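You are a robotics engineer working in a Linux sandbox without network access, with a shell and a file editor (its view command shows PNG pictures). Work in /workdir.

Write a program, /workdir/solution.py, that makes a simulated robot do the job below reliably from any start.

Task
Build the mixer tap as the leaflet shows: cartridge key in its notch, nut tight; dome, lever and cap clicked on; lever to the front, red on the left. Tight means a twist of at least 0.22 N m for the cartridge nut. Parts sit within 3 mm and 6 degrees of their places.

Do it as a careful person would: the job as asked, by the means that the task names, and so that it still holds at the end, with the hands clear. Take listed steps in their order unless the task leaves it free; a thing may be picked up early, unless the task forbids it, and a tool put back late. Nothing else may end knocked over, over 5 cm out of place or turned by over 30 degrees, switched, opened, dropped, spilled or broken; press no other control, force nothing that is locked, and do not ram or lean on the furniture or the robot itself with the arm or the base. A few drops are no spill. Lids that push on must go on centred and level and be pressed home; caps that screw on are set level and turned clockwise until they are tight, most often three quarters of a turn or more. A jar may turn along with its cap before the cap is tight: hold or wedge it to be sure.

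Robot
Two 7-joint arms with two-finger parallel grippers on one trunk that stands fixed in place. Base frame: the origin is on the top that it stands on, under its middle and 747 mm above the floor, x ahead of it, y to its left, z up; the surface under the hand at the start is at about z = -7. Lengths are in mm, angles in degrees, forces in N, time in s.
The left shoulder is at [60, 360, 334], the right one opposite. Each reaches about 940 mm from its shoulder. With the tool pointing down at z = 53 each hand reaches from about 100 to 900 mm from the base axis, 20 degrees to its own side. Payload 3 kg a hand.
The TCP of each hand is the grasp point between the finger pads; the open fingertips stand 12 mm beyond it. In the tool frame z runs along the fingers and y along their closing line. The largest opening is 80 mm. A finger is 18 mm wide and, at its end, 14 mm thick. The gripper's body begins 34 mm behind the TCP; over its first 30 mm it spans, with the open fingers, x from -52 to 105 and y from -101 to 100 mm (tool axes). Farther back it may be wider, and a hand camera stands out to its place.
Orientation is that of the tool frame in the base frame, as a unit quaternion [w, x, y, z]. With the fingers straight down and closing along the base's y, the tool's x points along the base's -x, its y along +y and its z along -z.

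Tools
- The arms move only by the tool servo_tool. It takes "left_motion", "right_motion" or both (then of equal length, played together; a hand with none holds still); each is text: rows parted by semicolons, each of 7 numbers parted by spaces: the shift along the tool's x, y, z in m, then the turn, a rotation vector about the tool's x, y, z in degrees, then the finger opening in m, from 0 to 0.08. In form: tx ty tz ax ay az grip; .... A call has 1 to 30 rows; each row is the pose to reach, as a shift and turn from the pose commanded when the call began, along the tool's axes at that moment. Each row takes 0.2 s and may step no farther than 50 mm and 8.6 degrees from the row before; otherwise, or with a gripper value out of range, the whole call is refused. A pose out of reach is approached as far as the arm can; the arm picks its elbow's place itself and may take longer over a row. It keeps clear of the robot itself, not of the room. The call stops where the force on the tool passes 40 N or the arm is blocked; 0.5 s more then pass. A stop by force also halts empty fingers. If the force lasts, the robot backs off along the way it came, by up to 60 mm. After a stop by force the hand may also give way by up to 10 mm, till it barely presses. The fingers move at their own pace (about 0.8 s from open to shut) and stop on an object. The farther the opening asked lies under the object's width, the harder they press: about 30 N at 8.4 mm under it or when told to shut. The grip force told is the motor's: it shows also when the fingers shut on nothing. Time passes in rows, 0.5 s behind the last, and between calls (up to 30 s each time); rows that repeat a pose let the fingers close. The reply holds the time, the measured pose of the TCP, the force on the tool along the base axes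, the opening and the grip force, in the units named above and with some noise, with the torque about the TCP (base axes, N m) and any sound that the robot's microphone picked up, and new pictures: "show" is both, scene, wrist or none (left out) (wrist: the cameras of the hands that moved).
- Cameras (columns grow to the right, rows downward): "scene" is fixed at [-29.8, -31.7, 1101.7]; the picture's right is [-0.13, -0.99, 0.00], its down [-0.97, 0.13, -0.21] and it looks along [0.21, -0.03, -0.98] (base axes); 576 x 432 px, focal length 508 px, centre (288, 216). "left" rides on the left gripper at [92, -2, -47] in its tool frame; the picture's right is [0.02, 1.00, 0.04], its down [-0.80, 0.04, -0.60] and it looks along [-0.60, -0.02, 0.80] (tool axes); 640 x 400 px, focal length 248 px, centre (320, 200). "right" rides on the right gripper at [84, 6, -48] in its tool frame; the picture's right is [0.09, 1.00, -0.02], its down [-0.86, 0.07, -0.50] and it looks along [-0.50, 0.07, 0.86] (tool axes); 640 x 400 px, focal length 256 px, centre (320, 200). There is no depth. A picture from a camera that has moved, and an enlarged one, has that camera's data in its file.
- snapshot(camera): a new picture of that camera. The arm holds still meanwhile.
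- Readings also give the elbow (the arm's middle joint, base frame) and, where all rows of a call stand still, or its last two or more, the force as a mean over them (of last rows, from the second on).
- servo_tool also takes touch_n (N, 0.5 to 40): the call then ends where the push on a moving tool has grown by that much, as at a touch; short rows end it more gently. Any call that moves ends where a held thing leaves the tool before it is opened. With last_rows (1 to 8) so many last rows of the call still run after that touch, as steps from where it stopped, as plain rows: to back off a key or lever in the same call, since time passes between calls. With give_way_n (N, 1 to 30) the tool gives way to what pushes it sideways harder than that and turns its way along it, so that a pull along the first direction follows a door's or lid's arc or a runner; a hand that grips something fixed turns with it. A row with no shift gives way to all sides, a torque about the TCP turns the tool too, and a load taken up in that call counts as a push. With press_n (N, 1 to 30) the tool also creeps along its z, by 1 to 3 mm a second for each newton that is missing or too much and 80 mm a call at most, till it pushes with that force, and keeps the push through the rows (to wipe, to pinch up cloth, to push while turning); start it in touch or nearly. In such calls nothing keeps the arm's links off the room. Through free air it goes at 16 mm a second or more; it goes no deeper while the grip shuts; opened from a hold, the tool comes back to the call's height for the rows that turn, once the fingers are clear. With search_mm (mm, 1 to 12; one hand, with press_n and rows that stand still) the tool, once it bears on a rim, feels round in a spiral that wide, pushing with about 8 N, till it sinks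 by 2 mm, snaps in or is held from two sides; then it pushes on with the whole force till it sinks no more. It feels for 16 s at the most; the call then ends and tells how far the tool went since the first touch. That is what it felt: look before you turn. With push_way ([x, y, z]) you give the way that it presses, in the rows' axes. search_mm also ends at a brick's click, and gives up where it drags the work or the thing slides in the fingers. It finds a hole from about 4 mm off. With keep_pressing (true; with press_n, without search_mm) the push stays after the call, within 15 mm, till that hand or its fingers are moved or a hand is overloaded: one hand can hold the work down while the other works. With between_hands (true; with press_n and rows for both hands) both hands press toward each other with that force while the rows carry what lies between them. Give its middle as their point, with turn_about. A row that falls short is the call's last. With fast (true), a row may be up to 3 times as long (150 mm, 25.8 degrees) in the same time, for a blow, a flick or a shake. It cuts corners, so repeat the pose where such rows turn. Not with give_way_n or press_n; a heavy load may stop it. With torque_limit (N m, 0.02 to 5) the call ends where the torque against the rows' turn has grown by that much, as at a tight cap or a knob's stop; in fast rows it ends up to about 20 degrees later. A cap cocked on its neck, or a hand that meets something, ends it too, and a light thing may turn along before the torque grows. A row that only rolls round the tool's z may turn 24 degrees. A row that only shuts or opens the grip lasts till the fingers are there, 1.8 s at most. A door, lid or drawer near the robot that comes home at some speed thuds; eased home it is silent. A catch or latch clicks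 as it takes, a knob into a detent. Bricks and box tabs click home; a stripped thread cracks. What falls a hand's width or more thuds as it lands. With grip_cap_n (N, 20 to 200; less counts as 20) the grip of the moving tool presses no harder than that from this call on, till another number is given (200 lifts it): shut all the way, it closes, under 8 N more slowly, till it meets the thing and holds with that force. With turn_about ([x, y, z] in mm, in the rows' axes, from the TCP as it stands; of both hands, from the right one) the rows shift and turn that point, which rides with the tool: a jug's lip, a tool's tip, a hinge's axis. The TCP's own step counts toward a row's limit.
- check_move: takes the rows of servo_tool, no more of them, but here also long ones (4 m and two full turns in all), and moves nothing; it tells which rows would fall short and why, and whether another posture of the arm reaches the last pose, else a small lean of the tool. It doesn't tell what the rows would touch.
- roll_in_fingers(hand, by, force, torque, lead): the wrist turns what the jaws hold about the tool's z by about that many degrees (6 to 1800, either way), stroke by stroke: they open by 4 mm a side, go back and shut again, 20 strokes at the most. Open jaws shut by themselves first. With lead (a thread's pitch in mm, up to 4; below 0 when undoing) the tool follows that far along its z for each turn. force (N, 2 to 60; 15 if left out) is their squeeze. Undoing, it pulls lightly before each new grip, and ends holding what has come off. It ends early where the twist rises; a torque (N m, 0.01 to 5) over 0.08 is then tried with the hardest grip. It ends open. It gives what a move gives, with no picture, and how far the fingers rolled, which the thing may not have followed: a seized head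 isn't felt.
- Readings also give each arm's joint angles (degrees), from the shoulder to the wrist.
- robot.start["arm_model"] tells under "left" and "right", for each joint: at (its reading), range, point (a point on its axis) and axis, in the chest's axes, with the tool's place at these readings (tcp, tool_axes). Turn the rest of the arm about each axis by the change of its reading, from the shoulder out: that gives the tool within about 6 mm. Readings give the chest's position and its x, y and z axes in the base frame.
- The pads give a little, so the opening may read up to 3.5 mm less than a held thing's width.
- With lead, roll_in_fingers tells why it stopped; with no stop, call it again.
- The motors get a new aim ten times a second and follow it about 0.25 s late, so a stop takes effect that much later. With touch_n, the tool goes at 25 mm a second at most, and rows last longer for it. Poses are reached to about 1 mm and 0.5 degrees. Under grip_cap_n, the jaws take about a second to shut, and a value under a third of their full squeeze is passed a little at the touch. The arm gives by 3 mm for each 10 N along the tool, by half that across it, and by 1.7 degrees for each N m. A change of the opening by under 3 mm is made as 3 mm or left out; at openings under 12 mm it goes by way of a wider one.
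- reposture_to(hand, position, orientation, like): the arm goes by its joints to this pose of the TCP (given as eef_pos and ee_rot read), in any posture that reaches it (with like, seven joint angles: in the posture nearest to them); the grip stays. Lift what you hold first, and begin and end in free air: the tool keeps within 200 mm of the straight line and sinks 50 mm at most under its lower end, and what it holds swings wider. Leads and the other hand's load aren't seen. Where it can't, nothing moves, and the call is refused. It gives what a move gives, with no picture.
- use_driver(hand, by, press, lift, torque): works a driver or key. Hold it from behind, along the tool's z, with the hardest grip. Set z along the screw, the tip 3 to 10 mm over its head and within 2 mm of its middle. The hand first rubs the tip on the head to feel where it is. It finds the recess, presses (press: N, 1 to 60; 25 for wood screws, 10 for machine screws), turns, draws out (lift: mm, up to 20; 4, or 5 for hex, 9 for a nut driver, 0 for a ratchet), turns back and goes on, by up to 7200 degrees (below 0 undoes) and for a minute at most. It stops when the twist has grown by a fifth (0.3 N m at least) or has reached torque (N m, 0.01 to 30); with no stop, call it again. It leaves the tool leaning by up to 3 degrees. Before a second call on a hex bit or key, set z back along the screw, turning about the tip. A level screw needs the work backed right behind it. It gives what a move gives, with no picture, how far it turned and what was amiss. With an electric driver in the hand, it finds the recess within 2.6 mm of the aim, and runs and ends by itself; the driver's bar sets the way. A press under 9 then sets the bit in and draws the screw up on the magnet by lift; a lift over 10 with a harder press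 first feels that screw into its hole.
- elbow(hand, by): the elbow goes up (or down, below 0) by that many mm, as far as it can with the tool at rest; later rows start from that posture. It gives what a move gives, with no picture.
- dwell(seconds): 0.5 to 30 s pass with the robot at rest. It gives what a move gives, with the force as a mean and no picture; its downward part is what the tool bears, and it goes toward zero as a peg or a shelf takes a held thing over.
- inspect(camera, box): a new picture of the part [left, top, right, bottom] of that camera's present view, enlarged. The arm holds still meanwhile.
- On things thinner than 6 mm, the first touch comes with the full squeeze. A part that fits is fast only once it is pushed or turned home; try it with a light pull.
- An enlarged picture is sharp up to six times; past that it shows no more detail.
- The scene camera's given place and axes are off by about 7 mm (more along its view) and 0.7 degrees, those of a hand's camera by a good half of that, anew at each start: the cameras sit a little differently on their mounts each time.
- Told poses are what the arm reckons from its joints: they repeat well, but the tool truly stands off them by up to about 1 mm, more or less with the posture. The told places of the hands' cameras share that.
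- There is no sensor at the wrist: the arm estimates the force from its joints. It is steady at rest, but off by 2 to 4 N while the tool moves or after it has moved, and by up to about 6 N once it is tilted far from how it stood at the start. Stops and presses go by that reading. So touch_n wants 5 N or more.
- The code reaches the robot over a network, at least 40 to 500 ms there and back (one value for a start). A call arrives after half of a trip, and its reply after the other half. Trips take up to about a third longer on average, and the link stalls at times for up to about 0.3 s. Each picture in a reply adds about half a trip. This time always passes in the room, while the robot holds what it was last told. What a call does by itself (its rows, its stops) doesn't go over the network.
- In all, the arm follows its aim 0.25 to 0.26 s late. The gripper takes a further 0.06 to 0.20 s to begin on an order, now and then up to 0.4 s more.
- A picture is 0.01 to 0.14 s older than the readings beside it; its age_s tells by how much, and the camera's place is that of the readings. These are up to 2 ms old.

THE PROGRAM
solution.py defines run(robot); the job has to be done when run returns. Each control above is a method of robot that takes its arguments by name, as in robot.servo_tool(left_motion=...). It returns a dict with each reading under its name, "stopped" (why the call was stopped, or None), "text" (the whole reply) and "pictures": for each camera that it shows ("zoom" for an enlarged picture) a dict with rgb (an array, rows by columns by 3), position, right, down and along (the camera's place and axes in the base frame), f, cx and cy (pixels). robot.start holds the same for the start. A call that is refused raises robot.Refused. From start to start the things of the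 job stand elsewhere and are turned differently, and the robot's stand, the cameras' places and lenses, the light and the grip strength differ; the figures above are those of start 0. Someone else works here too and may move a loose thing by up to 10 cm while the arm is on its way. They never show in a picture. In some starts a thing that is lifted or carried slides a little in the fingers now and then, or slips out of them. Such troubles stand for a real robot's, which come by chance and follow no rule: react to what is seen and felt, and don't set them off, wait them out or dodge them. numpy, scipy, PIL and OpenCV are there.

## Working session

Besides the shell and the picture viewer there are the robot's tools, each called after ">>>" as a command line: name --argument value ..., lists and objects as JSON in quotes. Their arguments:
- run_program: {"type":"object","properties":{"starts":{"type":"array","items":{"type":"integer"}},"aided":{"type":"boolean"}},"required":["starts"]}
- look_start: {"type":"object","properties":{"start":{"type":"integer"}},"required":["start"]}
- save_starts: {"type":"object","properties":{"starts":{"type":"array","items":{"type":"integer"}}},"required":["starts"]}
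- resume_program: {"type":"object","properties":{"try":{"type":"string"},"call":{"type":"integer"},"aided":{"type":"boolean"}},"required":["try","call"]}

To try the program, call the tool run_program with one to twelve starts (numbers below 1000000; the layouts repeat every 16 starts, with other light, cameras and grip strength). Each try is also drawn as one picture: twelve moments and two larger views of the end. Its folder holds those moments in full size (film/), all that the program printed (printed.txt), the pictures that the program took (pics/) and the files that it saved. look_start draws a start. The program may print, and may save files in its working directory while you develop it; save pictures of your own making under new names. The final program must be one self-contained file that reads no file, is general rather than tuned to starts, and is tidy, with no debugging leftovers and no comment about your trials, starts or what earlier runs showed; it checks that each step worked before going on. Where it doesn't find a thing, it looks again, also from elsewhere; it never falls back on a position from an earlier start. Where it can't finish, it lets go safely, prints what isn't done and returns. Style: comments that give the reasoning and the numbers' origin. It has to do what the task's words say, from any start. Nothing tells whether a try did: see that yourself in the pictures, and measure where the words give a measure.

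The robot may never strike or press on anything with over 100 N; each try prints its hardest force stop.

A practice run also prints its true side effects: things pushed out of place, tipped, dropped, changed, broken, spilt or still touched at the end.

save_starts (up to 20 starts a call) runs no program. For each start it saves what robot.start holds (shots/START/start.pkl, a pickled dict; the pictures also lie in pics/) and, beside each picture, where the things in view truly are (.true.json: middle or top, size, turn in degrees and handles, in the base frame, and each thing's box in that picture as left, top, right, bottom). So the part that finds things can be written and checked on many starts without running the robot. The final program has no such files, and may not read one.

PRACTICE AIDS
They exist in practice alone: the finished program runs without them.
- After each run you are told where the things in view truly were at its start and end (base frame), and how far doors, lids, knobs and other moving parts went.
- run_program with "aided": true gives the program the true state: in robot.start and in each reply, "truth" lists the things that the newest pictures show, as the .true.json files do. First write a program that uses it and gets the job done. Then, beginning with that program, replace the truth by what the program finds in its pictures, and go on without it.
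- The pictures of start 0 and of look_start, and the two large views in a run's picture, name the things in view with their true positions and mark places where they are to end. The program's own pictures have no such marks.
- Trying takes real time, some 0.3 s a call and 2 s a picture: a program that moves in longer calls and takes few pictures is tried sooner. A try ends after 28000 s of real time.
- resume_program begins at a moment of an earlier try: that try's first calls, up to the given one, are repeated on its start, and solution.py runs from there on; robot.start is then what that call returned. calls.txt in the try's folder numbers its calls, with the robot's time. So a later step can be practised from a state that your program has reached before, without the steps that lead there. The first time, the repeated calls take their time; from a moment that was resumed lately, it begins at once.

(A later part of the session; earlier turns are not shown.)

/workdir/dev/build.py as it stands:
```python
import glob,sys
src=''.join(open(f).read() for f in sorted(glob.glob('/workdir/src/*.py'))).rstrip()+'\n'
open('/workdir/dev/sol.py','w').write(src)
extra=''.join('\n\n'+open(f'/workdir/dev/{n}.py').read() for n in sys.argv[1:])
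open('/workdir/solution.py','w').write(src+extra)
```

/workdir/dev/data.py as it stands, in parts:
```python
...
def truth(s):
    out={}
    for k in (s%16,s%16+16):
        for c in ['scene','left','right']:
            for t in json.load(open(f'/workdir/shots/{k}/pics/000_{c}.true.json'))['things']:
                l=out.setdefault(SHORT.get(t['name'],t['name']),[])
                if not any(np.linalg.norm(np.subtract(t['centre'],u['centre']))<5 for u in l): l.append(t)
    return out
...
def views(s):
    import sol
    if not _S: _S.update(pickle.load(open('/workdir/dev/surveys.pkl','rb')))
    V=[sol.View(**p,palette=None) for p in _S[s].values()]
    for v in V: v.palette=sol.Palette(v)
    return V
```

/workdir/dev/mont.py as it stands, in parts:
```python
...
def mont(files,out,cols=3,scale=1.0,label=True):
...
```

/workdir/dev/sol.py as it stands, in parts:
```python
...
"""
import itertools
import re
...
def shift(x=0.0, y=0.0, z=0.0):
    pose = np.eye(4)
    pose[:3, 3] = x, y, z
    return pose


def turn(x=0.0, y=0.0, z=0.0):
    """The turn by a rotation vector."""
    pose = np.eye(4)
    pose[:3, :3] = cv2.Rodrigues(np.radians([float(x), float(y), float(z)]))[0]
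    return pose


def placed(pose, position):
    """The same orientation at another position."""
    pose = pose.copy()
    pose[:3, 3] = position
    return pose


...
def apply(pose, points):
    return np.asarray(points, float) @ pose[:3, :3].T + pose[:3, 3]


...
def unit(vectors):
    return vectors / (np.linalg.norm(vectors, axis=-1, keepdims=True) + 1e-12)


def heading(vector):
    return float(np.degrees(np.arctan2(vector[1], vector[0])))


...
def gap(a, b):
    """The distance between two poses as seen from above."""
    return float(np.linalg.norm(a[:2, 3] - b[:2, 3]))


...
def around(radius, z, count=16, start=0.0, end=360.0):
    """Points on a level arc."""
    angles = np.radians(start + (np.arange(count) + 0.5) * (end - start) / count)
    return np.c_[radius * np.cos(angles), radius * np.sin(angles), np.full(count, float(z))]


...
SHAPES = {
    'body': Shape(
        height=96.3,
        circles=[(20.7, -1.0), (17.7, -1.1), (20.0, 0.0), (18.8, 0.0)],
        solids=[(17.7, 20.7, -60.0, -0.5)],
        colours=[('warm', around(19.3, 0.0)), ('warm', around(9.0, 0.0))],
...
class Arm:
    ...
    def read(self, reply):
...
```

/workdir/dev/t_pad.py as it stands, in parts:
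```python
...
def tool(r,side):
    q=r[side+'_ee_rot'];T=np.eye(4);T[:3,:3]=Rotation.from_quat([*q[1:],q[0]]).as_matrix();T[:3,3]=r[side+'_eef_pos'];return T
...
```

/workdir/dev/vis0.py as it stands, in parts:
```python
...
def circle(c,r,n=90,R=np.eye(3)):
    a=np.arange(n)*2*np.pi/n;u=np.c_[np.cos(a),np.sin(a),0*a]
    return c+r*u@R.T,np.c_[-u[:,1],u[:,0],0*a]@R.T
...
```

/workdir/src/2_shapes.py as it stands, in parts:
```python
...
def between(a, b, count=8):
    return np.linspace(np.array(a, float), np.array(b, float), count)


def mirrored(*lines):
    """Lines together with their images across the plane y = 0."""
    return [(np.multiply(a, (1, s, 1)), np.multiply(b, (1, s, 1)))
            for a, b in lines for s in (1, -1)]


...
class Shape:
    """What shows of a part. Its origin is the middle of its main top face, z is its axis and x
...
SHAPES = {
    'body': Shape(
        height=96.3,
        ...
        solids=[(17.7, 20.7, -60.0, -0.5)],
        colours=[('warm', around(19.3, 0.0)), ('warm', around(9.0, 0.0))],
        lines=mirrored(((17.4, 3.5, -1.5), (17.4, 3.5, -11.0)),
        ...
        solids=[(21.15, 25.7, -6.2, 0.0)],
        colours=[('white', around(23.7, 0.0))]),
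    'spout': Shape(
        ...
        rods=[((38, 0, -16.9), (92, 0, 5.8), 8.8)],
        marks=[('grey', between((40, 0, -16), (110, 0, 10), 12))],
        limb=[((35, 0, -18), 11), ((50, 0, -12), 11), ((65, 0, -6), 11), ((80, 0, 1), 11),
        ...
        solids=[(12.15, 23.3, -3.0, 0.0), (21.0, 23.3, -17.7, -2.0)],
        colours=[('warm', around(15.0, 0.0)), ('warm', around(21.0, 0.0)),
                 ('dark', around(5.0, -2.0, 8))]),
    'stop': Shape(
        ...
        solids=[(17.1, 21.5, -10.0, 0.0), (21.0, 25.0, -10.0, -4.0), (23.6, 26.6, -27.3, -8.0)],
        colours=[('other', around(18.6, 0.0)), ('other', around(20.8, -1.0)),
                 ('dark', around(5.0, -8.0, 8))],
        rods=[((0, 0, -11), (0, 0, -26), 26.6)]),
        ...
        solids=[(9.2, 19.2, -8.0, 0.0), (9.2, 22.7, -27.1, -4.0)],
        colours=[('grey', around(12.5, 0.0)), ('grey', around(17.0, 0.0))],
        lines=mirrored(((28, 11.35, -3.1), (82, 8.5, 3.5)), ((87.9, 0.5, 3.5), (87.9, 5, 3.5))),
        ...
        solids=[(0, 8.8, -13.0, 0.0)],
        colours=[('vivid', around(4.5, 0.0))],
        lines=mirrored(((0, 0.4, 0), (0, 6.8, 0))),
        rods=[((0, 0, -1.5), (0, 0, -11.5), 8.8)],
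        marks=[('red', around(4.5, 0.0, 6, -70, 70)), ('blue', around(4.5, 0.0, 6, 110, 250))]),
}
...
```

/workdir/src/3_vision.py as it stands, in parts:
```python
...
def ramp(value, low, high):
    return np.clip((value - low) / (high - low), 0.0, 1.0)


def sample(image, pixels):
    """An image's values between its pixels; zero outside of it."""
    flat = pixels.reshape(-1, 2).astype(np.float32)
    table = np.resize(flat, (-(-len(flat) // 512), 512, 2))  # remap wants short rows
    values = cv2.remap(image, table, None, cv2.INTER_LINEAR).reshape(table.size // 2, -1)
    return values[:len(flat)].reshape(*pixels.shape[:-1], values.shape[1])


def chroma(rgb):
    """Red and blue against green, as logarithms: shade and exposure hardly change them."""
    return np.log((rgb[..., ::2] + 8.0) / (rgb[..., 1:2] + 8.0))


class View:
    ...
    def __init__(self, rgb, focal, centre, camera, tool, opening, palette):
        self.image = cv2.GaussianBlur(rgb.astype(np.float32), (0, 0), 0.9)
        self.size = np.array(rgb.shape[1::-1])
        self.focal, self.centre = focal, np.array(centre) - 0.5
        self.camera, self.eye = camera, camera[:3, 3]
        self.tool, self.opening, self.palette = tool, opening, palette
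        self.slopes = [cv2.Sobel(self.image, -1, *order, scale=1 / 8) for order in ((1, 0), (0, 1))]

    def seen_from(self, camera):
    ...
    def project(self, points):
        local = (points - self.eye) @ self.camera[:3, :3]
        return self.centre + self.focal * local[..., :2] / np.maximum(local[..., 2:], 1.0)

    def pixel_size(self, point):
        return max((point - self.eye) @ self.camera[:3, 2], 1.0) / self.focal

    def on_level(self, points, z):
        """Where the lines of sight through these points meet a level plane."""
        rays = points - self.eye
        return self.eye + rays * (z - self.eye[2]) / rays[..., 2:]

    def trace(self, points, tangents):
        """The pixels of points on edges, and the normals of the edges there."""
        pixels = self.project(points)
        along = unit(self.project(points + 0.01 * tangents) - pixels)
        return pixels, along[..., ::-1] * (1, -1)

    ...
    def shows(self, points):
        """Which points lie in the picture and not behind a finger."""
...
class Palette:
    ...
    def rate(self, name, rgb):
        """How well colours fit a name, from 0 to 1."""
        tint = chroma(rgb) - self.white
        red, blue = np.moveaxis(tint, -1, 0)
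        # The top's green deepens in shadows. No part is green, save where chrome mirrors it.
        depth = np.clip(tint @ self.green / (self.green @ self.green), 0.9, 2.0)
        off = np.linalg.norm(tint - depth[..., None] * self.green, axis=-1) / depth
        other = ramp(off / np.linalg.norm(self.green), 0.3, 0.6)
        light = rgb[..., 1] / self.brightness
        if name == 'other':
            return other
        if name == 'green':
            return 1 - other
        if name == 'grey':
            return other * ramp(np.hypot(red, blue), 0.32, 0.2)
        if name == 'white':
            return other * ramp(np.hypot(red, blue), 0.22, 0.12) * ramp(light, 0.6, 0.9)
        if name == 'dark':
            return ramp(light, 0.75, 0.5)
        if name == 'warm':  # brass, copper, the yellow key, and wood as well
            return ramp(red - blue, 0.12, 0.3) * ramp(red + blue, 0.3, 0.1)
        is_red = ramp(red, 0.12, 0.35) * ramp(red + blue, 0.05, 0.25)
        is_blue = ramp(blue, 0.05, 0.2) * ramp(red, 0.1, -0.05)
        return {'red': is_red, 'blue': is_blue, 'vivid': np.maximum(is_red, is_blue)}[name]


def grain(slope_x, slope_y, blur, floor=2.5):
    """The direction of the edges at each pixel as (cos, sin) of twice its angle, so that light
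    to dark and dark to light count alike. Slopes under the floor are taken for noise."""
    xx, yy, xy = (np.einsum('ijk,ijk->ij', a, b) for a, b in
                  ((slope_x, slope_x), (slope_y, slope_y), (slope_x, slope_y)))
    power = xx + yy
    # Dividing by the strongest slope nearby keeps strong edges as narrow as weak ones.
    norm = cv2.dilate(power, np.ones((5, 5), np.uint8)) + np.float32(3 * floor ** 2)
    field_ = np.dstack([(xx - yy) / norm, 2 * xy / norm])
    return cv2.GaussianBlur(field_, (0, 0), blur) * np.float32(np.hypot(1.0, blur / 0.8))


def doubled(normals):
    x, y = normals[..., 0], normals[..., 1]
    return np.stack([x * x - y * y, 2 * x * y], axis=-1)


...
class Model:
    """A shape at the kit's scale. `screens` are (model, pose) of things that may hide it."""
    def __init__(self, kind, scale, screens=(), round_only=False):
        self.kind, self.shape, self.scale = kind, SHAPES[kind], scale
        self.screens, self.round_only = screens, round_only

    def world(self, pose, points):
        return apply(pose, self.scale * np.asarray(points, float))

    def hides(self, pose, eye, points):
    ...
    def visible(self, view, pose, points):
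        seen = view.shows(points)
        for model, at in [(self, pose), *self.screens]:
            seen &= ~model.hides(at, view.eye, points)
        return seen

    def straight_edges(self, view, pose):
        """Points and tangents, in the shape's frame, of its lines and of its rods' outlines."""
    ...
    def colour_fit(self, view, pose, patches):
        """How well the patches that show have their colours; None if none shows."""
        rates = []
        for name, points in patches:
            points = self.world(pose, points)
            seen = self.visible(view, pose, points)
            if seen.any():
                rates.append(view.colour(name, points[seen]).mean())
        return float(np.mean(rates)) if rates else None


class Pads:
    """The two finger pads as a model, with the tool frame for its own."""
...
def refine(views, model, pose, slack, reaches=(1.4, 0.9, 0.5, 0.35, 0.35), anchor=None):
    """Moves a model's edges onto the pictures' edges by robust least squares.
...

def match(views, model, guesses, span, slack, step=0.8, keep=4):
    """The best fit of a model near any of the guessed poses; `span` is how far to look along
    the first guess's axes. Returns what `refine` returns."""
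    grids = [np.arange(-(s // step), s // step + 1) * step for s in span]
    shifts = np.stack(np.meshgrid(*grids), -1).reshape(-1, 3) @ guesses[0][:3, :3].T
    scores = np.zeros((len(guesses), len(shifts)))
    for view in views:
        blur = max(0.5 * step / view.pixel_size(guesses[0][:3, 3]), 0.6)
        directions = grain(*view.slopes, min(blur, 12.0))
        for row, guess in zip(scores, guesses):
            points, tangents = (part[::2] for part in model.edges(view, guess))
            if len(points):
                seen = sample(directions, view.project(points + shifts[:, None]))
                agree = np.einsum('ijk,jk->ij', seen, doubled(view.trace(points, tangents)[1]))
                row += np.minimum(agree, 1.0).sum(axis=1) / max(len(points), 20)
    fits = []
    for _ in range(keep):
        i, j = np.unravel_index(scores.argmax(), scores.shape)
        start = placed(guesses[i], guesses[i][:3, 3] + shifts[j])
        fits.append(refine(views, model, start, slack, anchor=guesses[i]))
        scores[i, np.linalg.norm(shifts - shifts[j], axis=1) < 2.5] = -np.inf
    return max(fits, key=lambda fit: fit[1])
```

View /workdir/dev/m.png

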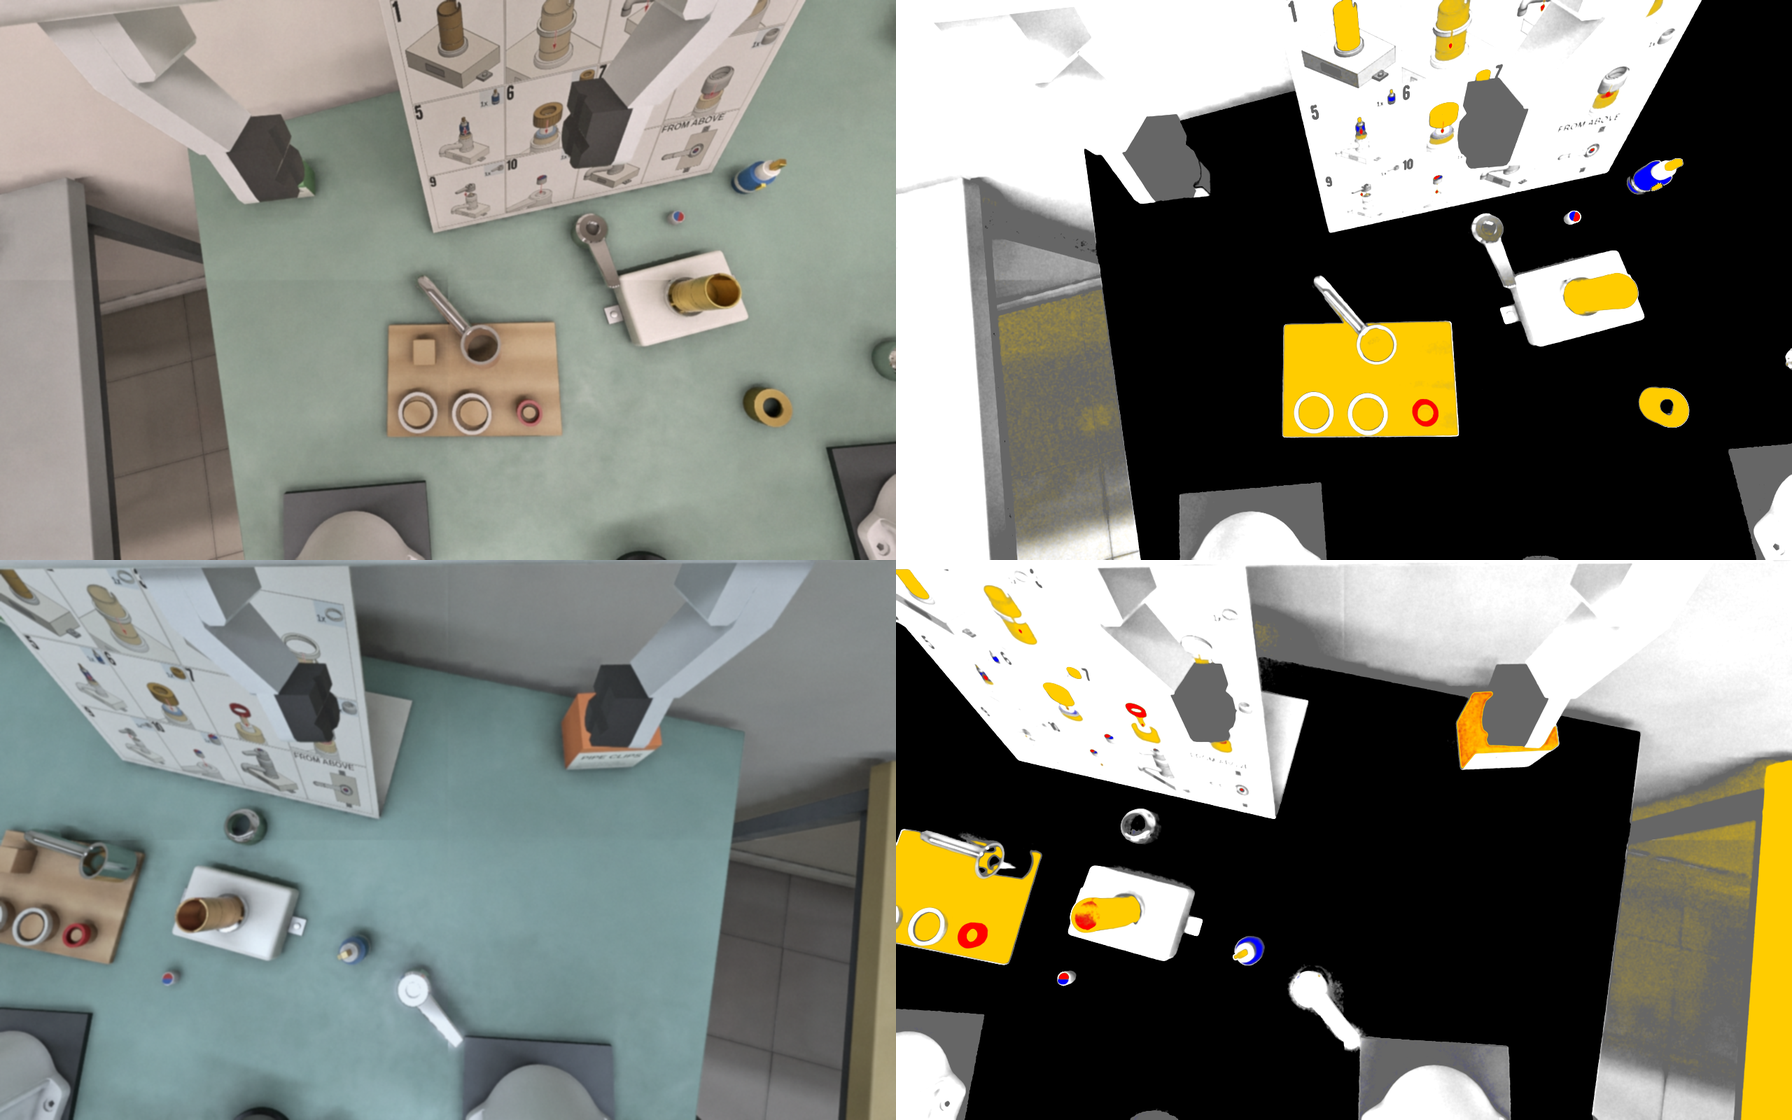

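```bash
cd /workdir && python - <<'E'
s=open('src/3_vision.py').read()
s=s.replace('''        self.slopes = [cv2.Sobel(self.image, -1, *order, scale=1 / 8) for order in ((1, 0), (0, 1))]
''','''        self.slopes = slopes_of(self.image)
        self.grain = functools.cache(lambda blur: grain(*self.slopes, blur))
''')
s=s.replace('''def chroma(rgb):''','''def slopes_of(image):
    return [cv2.Sobel(image, -1, *order, scale=1 / 8) for order in ((1, 0), (0, 1))]


def chroma(rgb):''')
i=s.index('def match(')
s=s[:i]+'''def agreement(view, points, tangents, shifts, tolerance):
    """For each shift of some edges, the share of them that runs along edges of the picture."""
    if not len(points):
        return np.zeros(len(shifts))
    blur = np.clip(tolerance / view.pixel_size(points[0]), 0.7, 11)
    seen = sample(view.grain(1.4 ** round(np.log(blur) / np.log(1.4))),
                  view.project(points + shifts[:, None]))
    agree = np.einsum('ijk,jk->ij', seen, doubled(view.trace(points, tangents)[1]))
    return np.minimum(agree, 1.0).sum(axis=1) / max(len(points), 20)


def match(views, model, guesses, span, slack, step=0.8, keep=4):
    """The best fit of a model near any of the guessed poses; `span` is how far to look along
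    the first guess's axes. Returns what `refine` returns."""
    grids = [np.arange(-(s // step), s // step + 1) * step for s in span]
    shifts = np.stack(np.meshgrid(*grids), -1).reshape(-1, 3) @ guesses[0][:3, :3].T
    scores = np.array([sum(agreement(view, *(part[::2] for part in model.edges(view, guess)),
                                     shifts, step / 2) for view in views) for guess in guesses])
    fits = []
    for _ in range(keep):
        i, j = np.unravel_index(scores.argmax(), scores.shape)
        start = placed(guesses[i], guesses[i][:3, 3] + shifts[j])
        fits.append(refine(views, model, start, slack, anchor=guesses[i]))
        scores[i, np.linalg.norm(shifts - shifts[j], axis=1) < 2.5] = -np.inf
    return max(fits, key=lambda fit: fit[1])


def best_turn(views, model, guesses):
    """The guess at which a part's one-sided feature fits best, and how well, from 0 to 1."""
    def merit(pose):
        rates = []
        for view in views:
            colour = model.colour_fit(view, pose, model.shape.marks)
            points, tangents = model.straight_edges(view, pose)
            points = model.world(pose, points)
            seen = model.visible(view, pose, points)
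            edges = agreement(view, points[seen], tangents[seen] @ pose[:3, :3].T,
                              np.zeros((1, 3)), 0.02 * model.reach)[0]
            if colour is not None or seen.any():
                rates.append(edges if colour is None else (colour + edges) / 2)
        return np.mean(rates) if rates else 0.0
    return max(((pose, merit(pose)) for pose in guesses), key=lambda fit: fit[1])


'''
s=s.replace('''        self.screens, self.round_only = screens, round_only
''','''        self.screens, self.round_only = screens, round_only
        self.height = scale * self.shape.height
        self.radius = scale * max(solid[1] for solid in self.shape.solids)
        self.reach = max([self.radius] + [scale * (ball[0] + r) for ball, r in self.shape.limb])
''')
open('src/3_vision.py','w').write(s)
s=open('src/1_head.py').read().replace("import itertools","import functools\nimport itertools");open('src/1_head.py','w').write(s)
E
git init -q . 2>/dev/null; printf 'runs\nshots\npics\nstart0\n*.pkl\n*.png\n__pycache__\n' > .gitignore
mv src/4_arm.py src/5_arm.py
cat > src/4_survey.py <<'E'
# --------------------------------------------------------------------------------------------
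# Finding things on the top
# --------------------------------------------------------------------------------------------

class Grid:
    """Square cells over all of the top that the hands reach: rows along x, columns along y."""
    corner = np.array([-160.0, -800.0])
    extent = np.array([900.0, 1600.0])

    def __init__(self, cell):
        self.cell = cell
        self.shape = tuple((self.extent / cell).astype(int))
        self.xy = (self.corner + cell * np.indices(self.shape).transpose(1, 2, 0)).astype(np.float32)

    def index(self, points):
        cells = np.round((points[..., :2] - self.corner) / self.cell).astype(int)
        return tuple(np.moveaxis(np.clip(cells, 0, np.array(self.shape) - 1), -1, 0))

    def plan(self, view, z):
        """A view redrawn on the level plane at z, and which of the cells it shows."""
        square = np.float32([(0, 0), (1, 0), (0, 1), (1, 1)]) * 40 + view.tool[:2, 3]
        mapping = cv2.getPerspectiveTransform(
            view.project(np.c_[square, np.full(4, z)]).astype(np.float32),
            ((square - self.corner) / self.cell)[:, ::-1].astype(np.float32))
        coarse = self.xy[2::4, 2::4]
        shown = view.shows(np.dstack([coarse, np.full(coarse.shape[:2], z)])).astype(np.uint8)
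        return (cv2.warpPerspective(view.image, mapping, self.shape[::-1]),
                cv2.resize(shown, self.shape[::-1]) > 0)

    def stamp(self, points, values=1.0):
        """A filter that averages over these offsets."""
        half = int(abs(points[:, :2]).max() / self.cell) + 2
        kernel = np.zeros((2 * half + 1,) * 2, np.float32)
        np.add.at(kernel, tuple(np.round(points[:, :2] / self.cell + half).astype(int).T), values)
        return kernel / len(points)

    def disc(self, radius):
        return cv2.getStructuringElement(cv2.MORPH_ELLIPSE, (2 * round(radius / self.cell) + 1,) * 2)


FINE, COARSE = Grid(1.25), Grid(2.5)


def likely_spots(view, model, z, allowed, count):
    """Where the view shows the circles and colours of a part's top face, if that lay at z."""
    plan, shown = FINE.plan(view, z)
    directions = grain(*slopes_of(plan), 0.8)
    radii = [radius for radius, height in model.shape.circles[:2] if abs(height) < 2]
    rim = np.vstack([around(model.scale * radius, 0, 240) for radius in radii])
    edges = sum(cv2.filter2D(directions[..., k], -1, FINE.stamp(rim, doubled(unit(rim))[:, k]))
                for k in (0, 1))
    name, patch = model.shape.colours[0]
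    colours = cv2.filter2D(view.palette.rate(name, plan).astype(np.float32), -1,
                           FINE.stamp(model.scale * patch))
    score = edges * (0.25 + colours) * shown * allowed[COARSE.index(FINE.xy)]
    spots = []
    for _ in range(count):
        row, column = np.unravel_index(score.argmax(), score.shape)
        if score[row, column] > 0.15:
            spots.append(np.r_[FINE.xy[row, column], z])
        cv2.circle(score, (int(column), int(row)), int(model.radius / FINE.cell), 0, -1)
    return spots


def merit_of(views, model, pose):
    """How surely the views show that part there, from 0 to 1."""
    merits = []
    for view in views:
        points, tangents = model.edges(view, pose)
        colour = model.colour_fit(view, pose, model.shape.colours + model.shape.marks)
        if len(points) > 60 and colour is not None:
            merits.append(agreement(view, points, tangents, np.zeros((1, 3)), 0.3)[0] * colour)
    # Glare or a neighbour may spoil one view, so the best one counts for half.
    return float(max(merits) + np.mean(merits)) / 2 if merits else 0.0


def sightings(views, model, table, allowed):
    """All places that may hold an upright part of this kind, as (pose, merit), the best first."""
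    round_model = Model(model.kind, model.scale, round_only=True)
    usual, highest = PERCHES.get(model.kind, (0, 15))
    tips = (0, 8, 14, 18) if model.kind == 'spout' else (0,)  # it rests on its hub and its nose
    slack = (5, 5, 5, 4, 4, 8) if model.kind == 'spout' else (5, 5, 5, 0, 0, 8)
    found = []
    for view in views:
        for spot in likely_spots(view, model, table + usual + model.height, allowed, 5):
            levels = table + model.height + np.arange(-12, highest + 12, 2.0)
            guesses = [shift(*view.on_level(spot, z)) for z in levels]
            pose, _ = match(views, round_model, guesses, (1.5, 1.5, 0), (5, 5, 5, 0, 0, 0), 1.5, 1)
            if any(gap(pose, other) < 2 for other, _ in found):
                continue
            if model.shape.marks:
                pose, _ = best_turn(views, model, [pose @ turn(z=yaw) @ turn(y=np.median(tips))
                                                   for yaw in range(0, 360, 6)])
                pose, _ = best_turn(views, model, [
                    placed(turn(z=heading(pose[:3, 0]) + yaw) @ turn(y=tip), pose[:3, 3])
                    for yaw in range(-8, 9, 2) for tip in tips])
                pose, _ = refine(views, model, pose, slack, (2.5, 1.5, 1.0))
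            found.append((pose, merit_of(views, model, pose)))
    return sorted(found, key=lambda sighting: -sighting[1])


# How high over the top a part's foot usually lies, and at most: the rings wait on stands.
PERCHES = {'body': (0, 0), 'ring': (17, 20), 'stop': (17, 20), 'spout': (10, 35)}


E
python dev/build.py; cat > dev/t_det.py <<'E'
import sys,time;sys.path.insert(0,'dev')
from sol import *;from data import *
for s in map(int,sys.argv[1:]):
    V=views(s);T=truth(s);t=time.time();line=''
    allowed=(COARSE.xy[...,0]>-20)&(COARSE.xy[...,0]<600)
    for kind in SHAPES:
        F=sightings(V,Model(kind,.975),-5,allowed)
        ok=[min([np.hypot(*(apply(p,((Model(kind,.975).reach-Model(kind,.975).radius)/2,0,-10))[:2]-u['centre'][:2])) for u in T[kind]])<15 for p,m in F] if kind in T else [gap(p,F[0][0])<10 for p,m in F]
        good=[m for (p,m),o in zip(F,ok) if o];bad=[m for (p,m),o in zip(F,ok) if not o]
        line+=' %s %s/%.2f'%(kind[:3],','.join('%.2f'%m for m in good[:1+(kind=='ring')]),max(bad+[0]))
    print(s,line,'%.0fs'%(time.time()-t),flush=True)
E
python dev/t_det.py 0 16 17; python - <<'E'
import sys;sys.path.insert(0,'dev')
from sol import *;from data import *
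v=views(0)[0]
def ray(u,w): return v.camera[:3,:3]@np.r_[(np.array([1279-u,799-w])-v.centre)/v.focal,1]
r=ray(863,366);f=v.eye+r*(-7-v.eye[2])/r[2];r=ray(1031,110);t=v.eye+r*(f[1]-v.eye[1])/r[1];print(f,t,(t-f)[2]/(t-f)[0])
E
```

```text
0  bod 0.23/0.21 rin /0.14 spo /0.16 car /0.00 nut 0.11/0.06 sto /0.00 dom /0.07 lev /0.22 cap /0.10 10s
16  bod 0.10/0.08 rin /0.07 spo /0.18 car /0.00 nut /0.10 sto /0.00 dom /0.14 lev /0.12 cap /0.07 8s
17  bod 0.24/0.19 rin /0.09 spo /0.21 car /0.00 nut /0.16 sto /0.00 dom /0.16 lev /0.13 cap /0.12 10s
[446.26605015 -55.16937519  -7.        ] [596.72096584 -55.16937519 250.78636976] 1.713379510254358
```

```bash
cd /workdir && python - <<'E'
import sys;sys.path.insert(0,'dev')
from sol import *;from data import *
np.set_printoptions(suppress=True,precision=1)
V=views(0);v=V[1]
allowed=(COARSE.xy[...,0]>-20)&(COARSE.xy[...,0]<600)
m=Model('ring',.975)
sp=likely_spots(v,m,17,allowed,5);print(sp)
print(likely_spots(V[0],m,17,allowed,5))
p=shift(143,162,17)
for v in V:
    pts,tg=m.edges(v,p);print(len(pts),agreement(v,pts,tg,np.zeros((1,3)),.3),m.colour_fit(v,p,m.shape.colours))
E
```

```text
[array([  40. , -326.2,   17. ], dtype=float32), array([ 595., -140.,   17.], dtype=float32), array([ 441.2, -151.2,   17. ], dtype=float32), array([-16.2, 303.8,  17. ], dtype=float32), array([ 43.8, 390. ,  17. ], dtype=float32)]
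[array([ 36.2, 327.5,  17. ], dtype=float32), array([437.5, -71.2,  17. ], dtype=float32), array([ 595. , -477.5,   17. ], dtype=float32), array([ 547.5, -212.5,   17. ], dtype=float32), array([ 521.2, -248.8,   17. ], dtype=float32)]
187 [0.5] 1.0
183 [0.4] 0.641535758972168
```

```bash
cd /workdir && python - <<'E'
s=open('src/4_survey.py').read()
s=s.replace('''    edges = sum(cv2.filter2D(directions[..., k], -1, FINE.stamp(rim, doubled(unit(rim))[:, k]))
                for k in (0, 1))
''','''    wanted = doubled(unit(rim[:, 1::-1]))  # the plan's columns run along y
    edges = sum(cv2.filter2D(directions[..., k], -1, FINE.stamp(rim, wanted[:, k])) for k in (0, 1))
''')
open('src/4_survey.py','w').write(s)
E
python dev/build.py; (python dev/t_det.py 0 16 17 18 19 20 21 22 23 > /tmp/a &  python dev/t_det.py 24 25 26 27 28 29 30 31 > /tmp/b; wait; cat /tmp/a /tmp/b)
```

```text
0  bod 0.39/0.35 rin 0.57,0.56/0.35 spo 0.38/0.43 car 0.30/0.01 nut 0.62/0.22 sto 0.42/0.10 dom 0.48/0.37 lev 0.46/0.25 cap 0.12/0.12 12s
16  bod 0.44/0.26 rin 0.65,0.55/0.21 spo 0.46/0.47 car 0.48/0.00 nut /0.21 sto 0.40/0.07 dom 0.50/0.22 lev 0.51/0.21 cap 0.00/0.16 11s
17  bod 0.53/0.30 rin 0.70,0.67/0.36 spo 0.49/0.42 car 0.50/0.14 nut 0.76/0.21 sto 0.54/0.00 dom 0.56/0.39 lev 0.45/0.22 cap 0.58/0.14 12s
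18  bod 0.56/0.26 rin 0.73,0.72/0.26 spo /0.42 car 0.53/0.02 nut 0.71/0.26 sto 0.58/0.00 dom 0.60/0.35 lev 0.47/0.25 cap 0.46/0.10 11s
19  bod 0.49/0.33 rin 0.59,0.58/0.51 spo 0.66/0.42 car 0.48/0.11 nut 0.64/0.19 sto 0.54/0.00 dom 0.56/0.26 lev 0.38/0.24 cap 0.42/0.13 13s
20  bod 0.48/0.39 rin 0.72,0.66/0.23 spo /0.44 car 0.43/0.00 nut 0.70/0.13 sto 0.72/0.00 dom 0.48/0.35 lev 0.38/0.24 cap 0.38/0.11 11s
21  bod 0.50/0.32 rin 0.64,0.63/0.19 spo 0.55/0.47 car 0.47/0.10 nut 0.64/0.26 sto 0.54/0.00 dom 0.48/0.28 lev 0.48/0.23 cap 0.39/0.13 11s
22  bod 0.49/0.35 rin 0.84,0.82/0.20 spo 0.42/0.43 car 0.45/0.14 nut 0.60/0.25 sto 0.69/0.00 dom 0.48/0.36 lev 0.46/0.26 cap 0.44/0.14 12s
23  bod 0.53/0.38 rin 0.67,0.66/0.29 spo 0.55/0.46 car 0.47/0.14 nut 0.73/0.23 sto 0.69/0.00 dom 0.53/0.32 lev 0.49/0.22 cap 0.06/0.13 11s
24  bod 0.54/0.36 rin 0.85,0.81/0.49 spo 0.58/0.34 car 0.45/0.18 nut 0.72/0.20 sto 0.67/0.00 dom 0.51/0.40 lev 0.52/0.21 cap 0.45/0.14 11s
25  bod 0.56/0.32 rin 0.86,0.85/0.38 spo 0.66/0.50 car 0.58/0.15 nut 0.83/0.21 sto 0.76/0.00 dom 0.54/0.40 lev 0.50/0.24 cap 0.59/0.15 11s
26  bod 0.39/0.33 rin 0.73,0.38/0.24 spo /0.40 car 0.45/0.15 nut 0.74/0.22 sto 0.56/0.10 dom 0.52/0.31 lev 0.43/0.24 cap 0.53/0.12 12s
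27  bod 0.52/0.48 rin 0.75,0.75/0.36 spo /0.60 car 0.47/0.17 nut 0.84/0.23 sto 0.67/0.00 dom 0.67/0.49 lev 0.47/0.26 cap 0.34/0.14 12s
28  bod 0.42/0.31 rin 0.67,0.57/0.28 spo 0.37/0.40 car 0.42/0.04 nut 0.65/0.17 sto 0.50/0.03 dom 0.44/0.30 lev 0.42/0.23 cap 0.47/0.14 12s
29  bod 0.51/0.29 rin 0.77,0.71/0.26 spo 0.45/0.36 car 0.39/0.14 nut 0.64/0.25 sto 0.61/0.00 dom 0.50/0.30 lev 0.46/0.21 cap 0.40/0.17 12s
30  bod 0.53/0.38 rin 0.64,0.61/0.42 spo 0.55/0.55 car 0.55/0.18 nut 0.65/0.23 sto 0.62/0.00 dom 0.60/0.29 lev 0.52/0.32 cap 0.49/0.13 12s
31  bod 0.48/0.31 rin 0.77,0.75/0.23 spo /0.51 car 0.45/0.16 nut 0.76/0.24 sto 0.72/0.09 dom 0.49/0.30 lev 0.49/0.25 cap 0.45/0.16 11s
```

```bash
cd /workdir && cat > dev/show.py <<'E'
import sys;sys.path.insert(0,'/workdir/dev')
from sol import *;from data import *;from mont import mont
np.set_printoptions(suppress=True,precision=2,linewidth=200)
def crop(v,point,radius,fits=(),size=300,text=''):
    c=v.project(np.array(point,float));h=radius/v.pixel_size(np.array(point,float));k=size/2/h
    A=np.array([[k,0,size/2-k*c[0]],[0,k,size/2-k*c[1]]]);im=np.clip(cv2.warpAffine(getattr(v,'raw',v.image),A,(size,size),flags=cv2.INTER_CUBIC),0,255).astype(np.uint8)
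    for (m,p),col in zip(fits,[(255,0,255),(0,255,255),(255,255,0)]):
        for u in v.project(m.edges(v,p)[0]): cv2.circle(im,tuple(np.round((A@np.r_[u,1])*4).astype(int).tolist()),3,col,-1,cv2.LINE_AA,2)
    cv2.putText(im,text,(3,14),0,.45,(255,255,0));return im
E
python - <<'E'
import sys;sys.path.insert(0,'dev')
from show import *
ims=[];allowed=(COARSE.xy[...,0]>-20)&(COARSE.xy[...,0]<600)
for s in(0,16,23):
    c=truth(s)['cap'][0]['centre']
    for v in views(s): ims.append(crop(v,c,25,size=250))
for s in(18,20,26,27,31,22):
    V=views(s);c=truth(s)['spout'][0]['centre'];m=Model('spout',.975);F=sightings(V,m,-5,allowed)
    F=[f for f in F if gap(f[0],shift(*c))<80]
    for v in V: ims.append(crop(v,c,100,[(m,p) for p,_ in F[:2]],250,str(s)+' '+' '.join('%.2f'%f[1] for f in F)))
mont(ims,'dev/m.png',6)
E
```

```text
(no output)
```

View /workdir/dev/m.png

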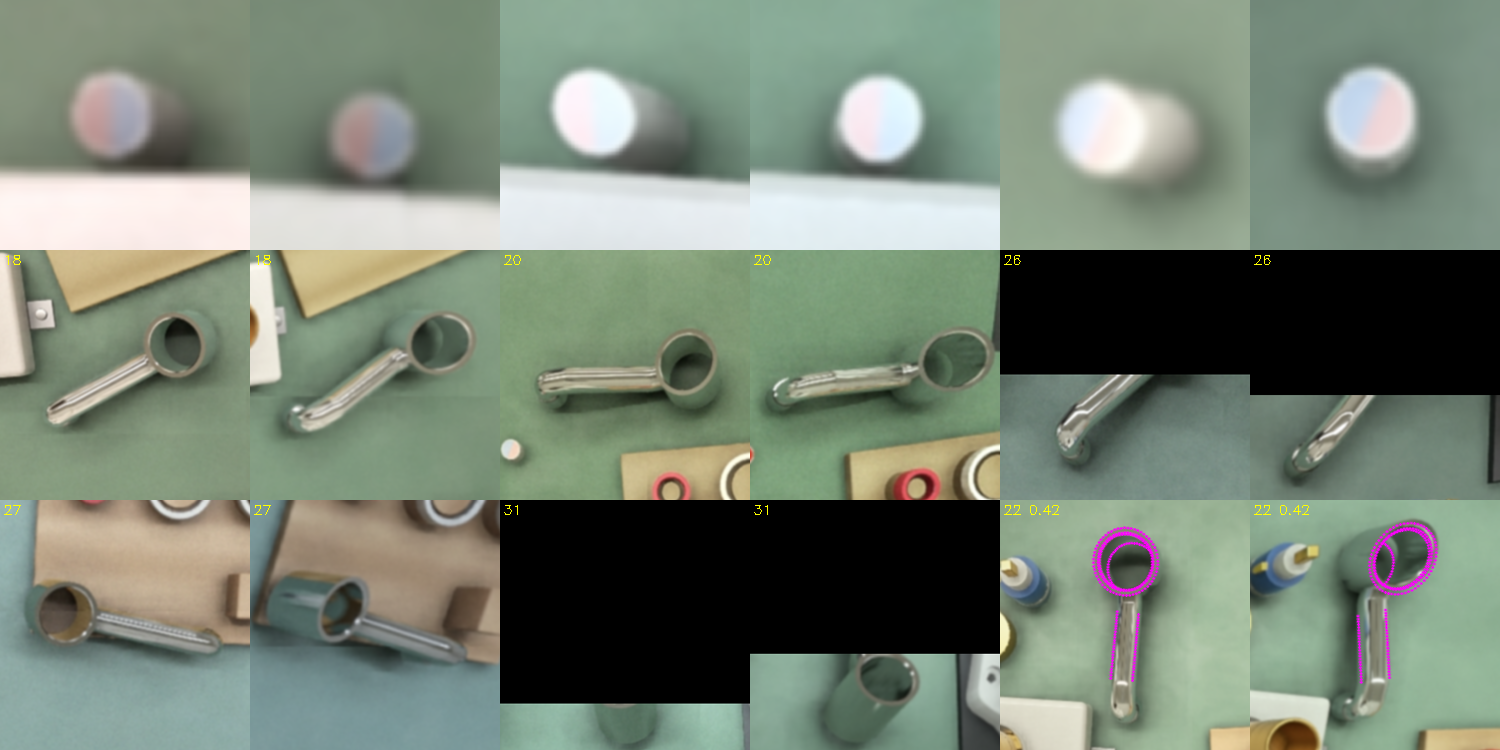

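```bash
cd /workdir && python - <<'E'
s=open('src/3_vision.py').read()
i=s.index("        if name == 'other':");j=s.index('def grain')
s=s[:i]+'''        warm = ramp(red - blue, 0.12, 0.3) * ramp(red + blue, 0.3, 0.1)  # brass, copper, wood
        return {
            'green': lambda: 1 - other,
            'other': lambda: other,
            'warm': lambda: warm,
            'ground': lambda: np.maximum(1 - other, warm),
            'grey': lambda: other * ramp(np.hypot(red, blue), 0.32, 0.2),
            'white': lambda: other * ramp(np.hypot(red, blue), 0.22, 0.12) * ramp(light, 0.55, 0.85),
            'red': lambda: ramp(red, 0.08, 0.3) * ramp(red + blue, 0.03, 0.2),
            'blue': lambda: ramp(blue, 0.03, 0.15) * ramp(red, 0.1, -0.05),
            # Glare leaves little of a colour, but it still tells the redder from the bluer.
            'reddish': lambda: 0.5 + 0.5 * np.tanh((red - blue) / 0.1),
            'bluish': lambda: 0.5 - 0.5 * np.tanh((red - blue) / 0.1),
        }[name]()


'''+s[j:]
s=s.replace('''        return float(np.mean(rates)) if rates else None


class Pads''','''        return float(np.prod(0.2 + 0.8 * np.array(rates))) if rates else None


class Pads''')
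open('src/3_vision.py','w').write(s)

s=open('src/2_shapes.py').read()
s=s.replace("""    'body': Shape(""","""    'base': Shape(
        height=31.0,
        circles=[],
        solids=[(0, 21.0, 0.0, 65.0)],
        colours=[('white', around(36.0, 0.0))],
        lines=mirrored(((46.5, 5, -1), (46.5, 65, -1)), ((-46.5, 5, -1), (-46.5, 65, -1)),
                       ((-40, 71.5, -1), (40, 71.5, -1))),
        marks=[('white', np.r_[between((-38, 64, 0), (38, 64, 0)), between((-38, -64, 0), (38, -64, 0))])]),
    'body': Shape(""")
s=s.replace("colours=[('warm', around(19.3, 0.0)), ('warm', around(9.0, 0.0))],","colours=[('reddish', around(12.0, 0.0)), ('reddish', around(19.3, 0.0)),\n                 ('white', around(36.0, -65.0))],")
s=s.replace("colours=[('white', around(23.7, 0.0))]),","colours=[('white', around(23.7, 0.0)), ('ground', around(10.0, 0.0)),\n                 ('ground', around(32.0, -6.0))]),")
s=s.replace("marks=[('grey', between((40, 0, -16), (110, 0, 10), 12))],","marks=[('grey', between((40, 0, -14), (72, 0, -1))), ('grey', between((78, 0, 2), (110, 0, 10))),\n               ('ground', between((45, 17, -14), (110, 17, 8))),\n               ('ground', between((45, -17, -14), (110, -17, 8)))],")
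s=s.replace("""colours=[('warm', around(15.0, 0.0)), ('warm', around(21.0, 0.0)),
                 ('dark', around(5.0, -2.0, 8))]),""","""colours=[('reddish', around(15.0, 0.0)), ('reddish', around(21.0, 0.0)),
                 ('ground', around(31.0, -17.0))]),""")
s=s.replace("""colours=[('other', around(18.6, 0.0)), ('other', around(20.8, -1.0)),
                 ('dark', around(5.0, -8.0, 8))],""","""colours=[('grey', around(19.5, -0.5)), ('ground', around(34.0, -27.0))],""")
s=s.replace("colours=[('grey', around(12.5, 0.0)), ('grey', around(17.0, 0.0))],","colours=[('grey', around(14.5, 0.0)), ('ground', around(31.0, -27.0, 12, 50, 310))],")
s=s.replace("colours=[('vivid', around(4.5, 0.0))],","colours=[('other', around(4.5, 0.0)), ('ground', around(15.0, -13.0))],")
s=s.replace("marks=[('red', around(4.5, 0.0, 6, -70, 70)), ('blue', around(4.5, 0.0, 6, 110, 250))]),","marks=[('reddish', around(4.5, 0.0, 12, -85, 85)), ('bluish', around(4.5, 0.0, 12, 95, 265))]),")
open('src/2_shapes.py','w').write(s)

s=open('src/4_survey.py').read()
s=s.replace("directions = grain(*slopes_of(plan), 0.8)","directions = grain(*slopes_of(plan), 1.4 if model.kind == 'spout' else 0.8)")
s=s.replace("allowed, 5):","allowed, 7):")
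s+='''def shown_as(views, name, z):
    """For each view, the coarse cells at level z that it shows, and those in that colour."""
    plans = [COARSE.plan(view, z) for view in views]
    return (np.array([shown for _, shown in plans]),
            np.array([shown & (view.palette.rate(name, plan) > 0.5)
                      for view, (plan, shown) in zip(views, plans)]))


def opened(mask, radius):
    """What is left of a mask without its parts narrower than a disc."""
    return cv2.morphologyEx(mask.astype(np.uint8), cv2.MORPH_OPEN, COARSE.disc(radius)) > 0


def distance_from(mask):
    return COARSE.cell * cv2.distanceTransform((~mask).astype(np.uint8), cv2.DIST_L2, 5)


def robot_heights():
    """The robot's own post and arm bases over the coarse cells, measured in its pictures."""
    x, y = COARSE.xy[..., 0], abs(COARSE.xy[..., 1])
    return np.max([12 * ((abs(x - 50) < 112) & (abs(y - 360) < 96)),
                   45 * (np.hypot(x, y) < 58),
                   100 * ((x < 80) & (y < 28)),
                   400 * ((x < 25) & (y < 25)),
                   400 * (np.hypot(np.maximum(x - 60, 0), y - 360) < 72)], axis=0)


def wall_heights(views, table):
    """The leaflet, and all beyond the top's far edge: wide areas where no view shows green.
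    They are taken to rise from their near edge as the leaflet does, by 60 degrees."""
    shown, green = shown_as(views, 'green', table)
    wood = shown_as(views, 'warm', table + 12)[1].any(axis=0)
    wide = opened(~green.any(axis=0) & ~opened(wood, 30) & (COARSE.xy[..., 0] > 360), 70)
    return np.minimum(np.cumsum(wide, axis=0) * COARSE.cell * np.tan(np.radians(60)), 270)


'''
open('src/4_survey.py','w').write(s)
s=open('dev/t_det.py').read()
s=s.replace("allowed=(COARSE.xy[...,0]>-20)&(COARSE.xy[...,0]<600)","allowed=(wall_heights(V,-5)==0)&(robot_heights()<20)").replace("in SHAPES:","in list(SHAPES)[1:]:")
open('dev/t_det.py','w').write(s)
E
python dev/build.py; (python dev/t_det.py 0 16 17 18 19 20 21 22 23 > /tmp/a &  python dev/t_det.py 24 25 26 27 28 29 30 31 > /tmp/b; wait; cat /tmp/a /tmp/b); python - <<'E'
import sys;sys.path.insert(0,'dev')
from show import *
ims=[]
for s in [0]+list(range(17,32)):
    V=views(s);P=[COARSE.plan(v,-5) for v in V];im=np.where(((COARSE.xy[...,1]>0)&P[0][1]|~P[1][1])[...,None],P[0][0],P[1][0])
    h=np.maximum(wall_heights(V,-5),robot_heights());im[...,0]=np.where(h>0,np.clip(150+h,0,255),im[...,0]);im[...,1][h>0]*=.7
    ims.append(im.astype(np.uint8)[::-1,::-1].copy())
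mont(ims,'dev/m.png',4,.72)
E
```

```text
0  bod 0.36/0.11 rin 0.56,0.54/0.25 spo 0.21/0.33 car 0.24/0.19 nut 0.48/0.41 sto 0.43/0.12 dom 0.46/0.40 lev 0.46/0.16 cap 0.30/0.07 20s
16  bod 0.32/0.13 rin 0.65,0.55/0.17 spo 0.24/0.45 car 0.49/0.03 nut /0.35 sto 0.40/0.00 dom 0.50/0.55 lev 0.49/0.19 cap 0.30/0.09 16s
17  bod 0.54/0.26 rin 0.70,0.67/0.36 spo 0.50/0.18 car 0.49/0.02 nut 0.70/0.49 sto 0.55/0.00 dom 0.48/0.52 lev 0.42/0.15 cap 0.58/0.07 17s
18  bod 0.56/0.18 rin 0.71,0.67/0.28 spo 0.52/0.14 car 0.53/0.02 nut 0.79/0.49 sto 0.60/0.00 dom 0.60/0.39 lev 0.47/0.17 cap 0.33/0.10 16s
19  bod 0.47/0.16 rin 0.59,0.57/0.25 spo 0.66/0.46 car 0.47/0.02 nut 0.61/0.45 sto 0.56/0.00 dom 0.54/0.46 lev 0.38/0.20 cap 0.43/0.08 17s
20  bod 0.49/0.42 rin 0.69,0.65/0.24 spo /0.27 car 0.38/0.00 nut 0.73/0.52 sto 0.72/0.00 dom 0.49/0.41 lev 0.35/0.17 cap 0.53/0.07 16s
21  bod 0.48/0.23 rin 0.64,0.62/0.21 spo 0.53/0.29 car 0.45/0.02 nut 0.67/0.43 sto 0.55/0.09 dom 0.50/0.39 lev 0.48/0.17 cap 0.34/0.10 16s
22  bod 0.50/0.21 rin 0.84,0.82/0.18 spo 0.41/0.23 car 0.44/0.02 nut 0.65/0.54 sto 0.70/0.00 dom 0.50/0.44 lev 0.46/0.18 cap 0.41/0.07 16s
23  bod 0.53/0.18 rin 0.60,0.56/0.34 spo 0.58/0.26 car 0.46/0.02 nut 0.71/0.56 sto 0.69/0.00 dom 0.54/0.41 lev 0.49/0.15 cap 0.40/0.07 16s
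24  bod 0.54/0.16 rin 0.83,0.81/0.47 spo 0.58/0.36 car 0.44/0.02 nut 0.72/0.55 sto 0.67/0.00 dom 0.51/0.56 lev 0.52/0.18 cap 0.45/0.08 18s
25  bod 0.57/0.17 rin 0.86,0.85/0.35 spo 0.60/0.29 car 0.57/0.02 nut 0.82/0.61 sto 0.76/0.00 dom 0.54/0.42 lev 0.50/0.17 cap 0.60/0.06 17s
26  bod 0.49/0.22 rin 0.70,0.33/0.22 spo /0.22 car 0.42/0.02 nut 0.75/0.39 sto 0.56/0.13 dom 0.51/0.26 lev 0.25/0.18 cap 0.48/0.08 17s
27  bod 0.57/0.28 rin 0.71,0.68/0.26 spo 0.11/0.37 car 0.46/0.02 nut 0.79/0.45 sto 0.67/0.08 dom 0.66/0.48 lev 0.44/0.22 cap 0.45/0.12 17s
28  bod 0.44/0.23 rin 0.67,0.52/0.36 spo 0.39/0.40 car 0.42/0.01 nut 0.65/0.41 sto 0.50/0.09 dom 0.43/0.41 lev 0.42/0.21 cap 0.50/0.08 17s
29  bod 0.51/0.18 rin 0.77,0.70/0.31 spo 0.39/0.23 car 0.36/0.02 nut 0.58/0.38 sto 0.61/0.00 dom 0.50/0.52 lev 0.44/0.18 cap 0.36/0.06 17s
30  bod 0.53/0.20 rin 0.57,0.56/0.39 spo 0.56/0.34 car 0.54/0.02 nut 0.68/0.37 sto 0.62/0.00 dom 0.60/0.41 lev 0.52/0.24 cap 0.47/0.07 16s
31  bod 0.50/0.17 rin 0.72,0.72/0.15 spo /0.38 car 0.40/0.02 nut 0.72/0.61 sto 0.72/0.00 dom 0.49/0.42 lev 0.39/0.18 cap 0.44/0.11 16s
```

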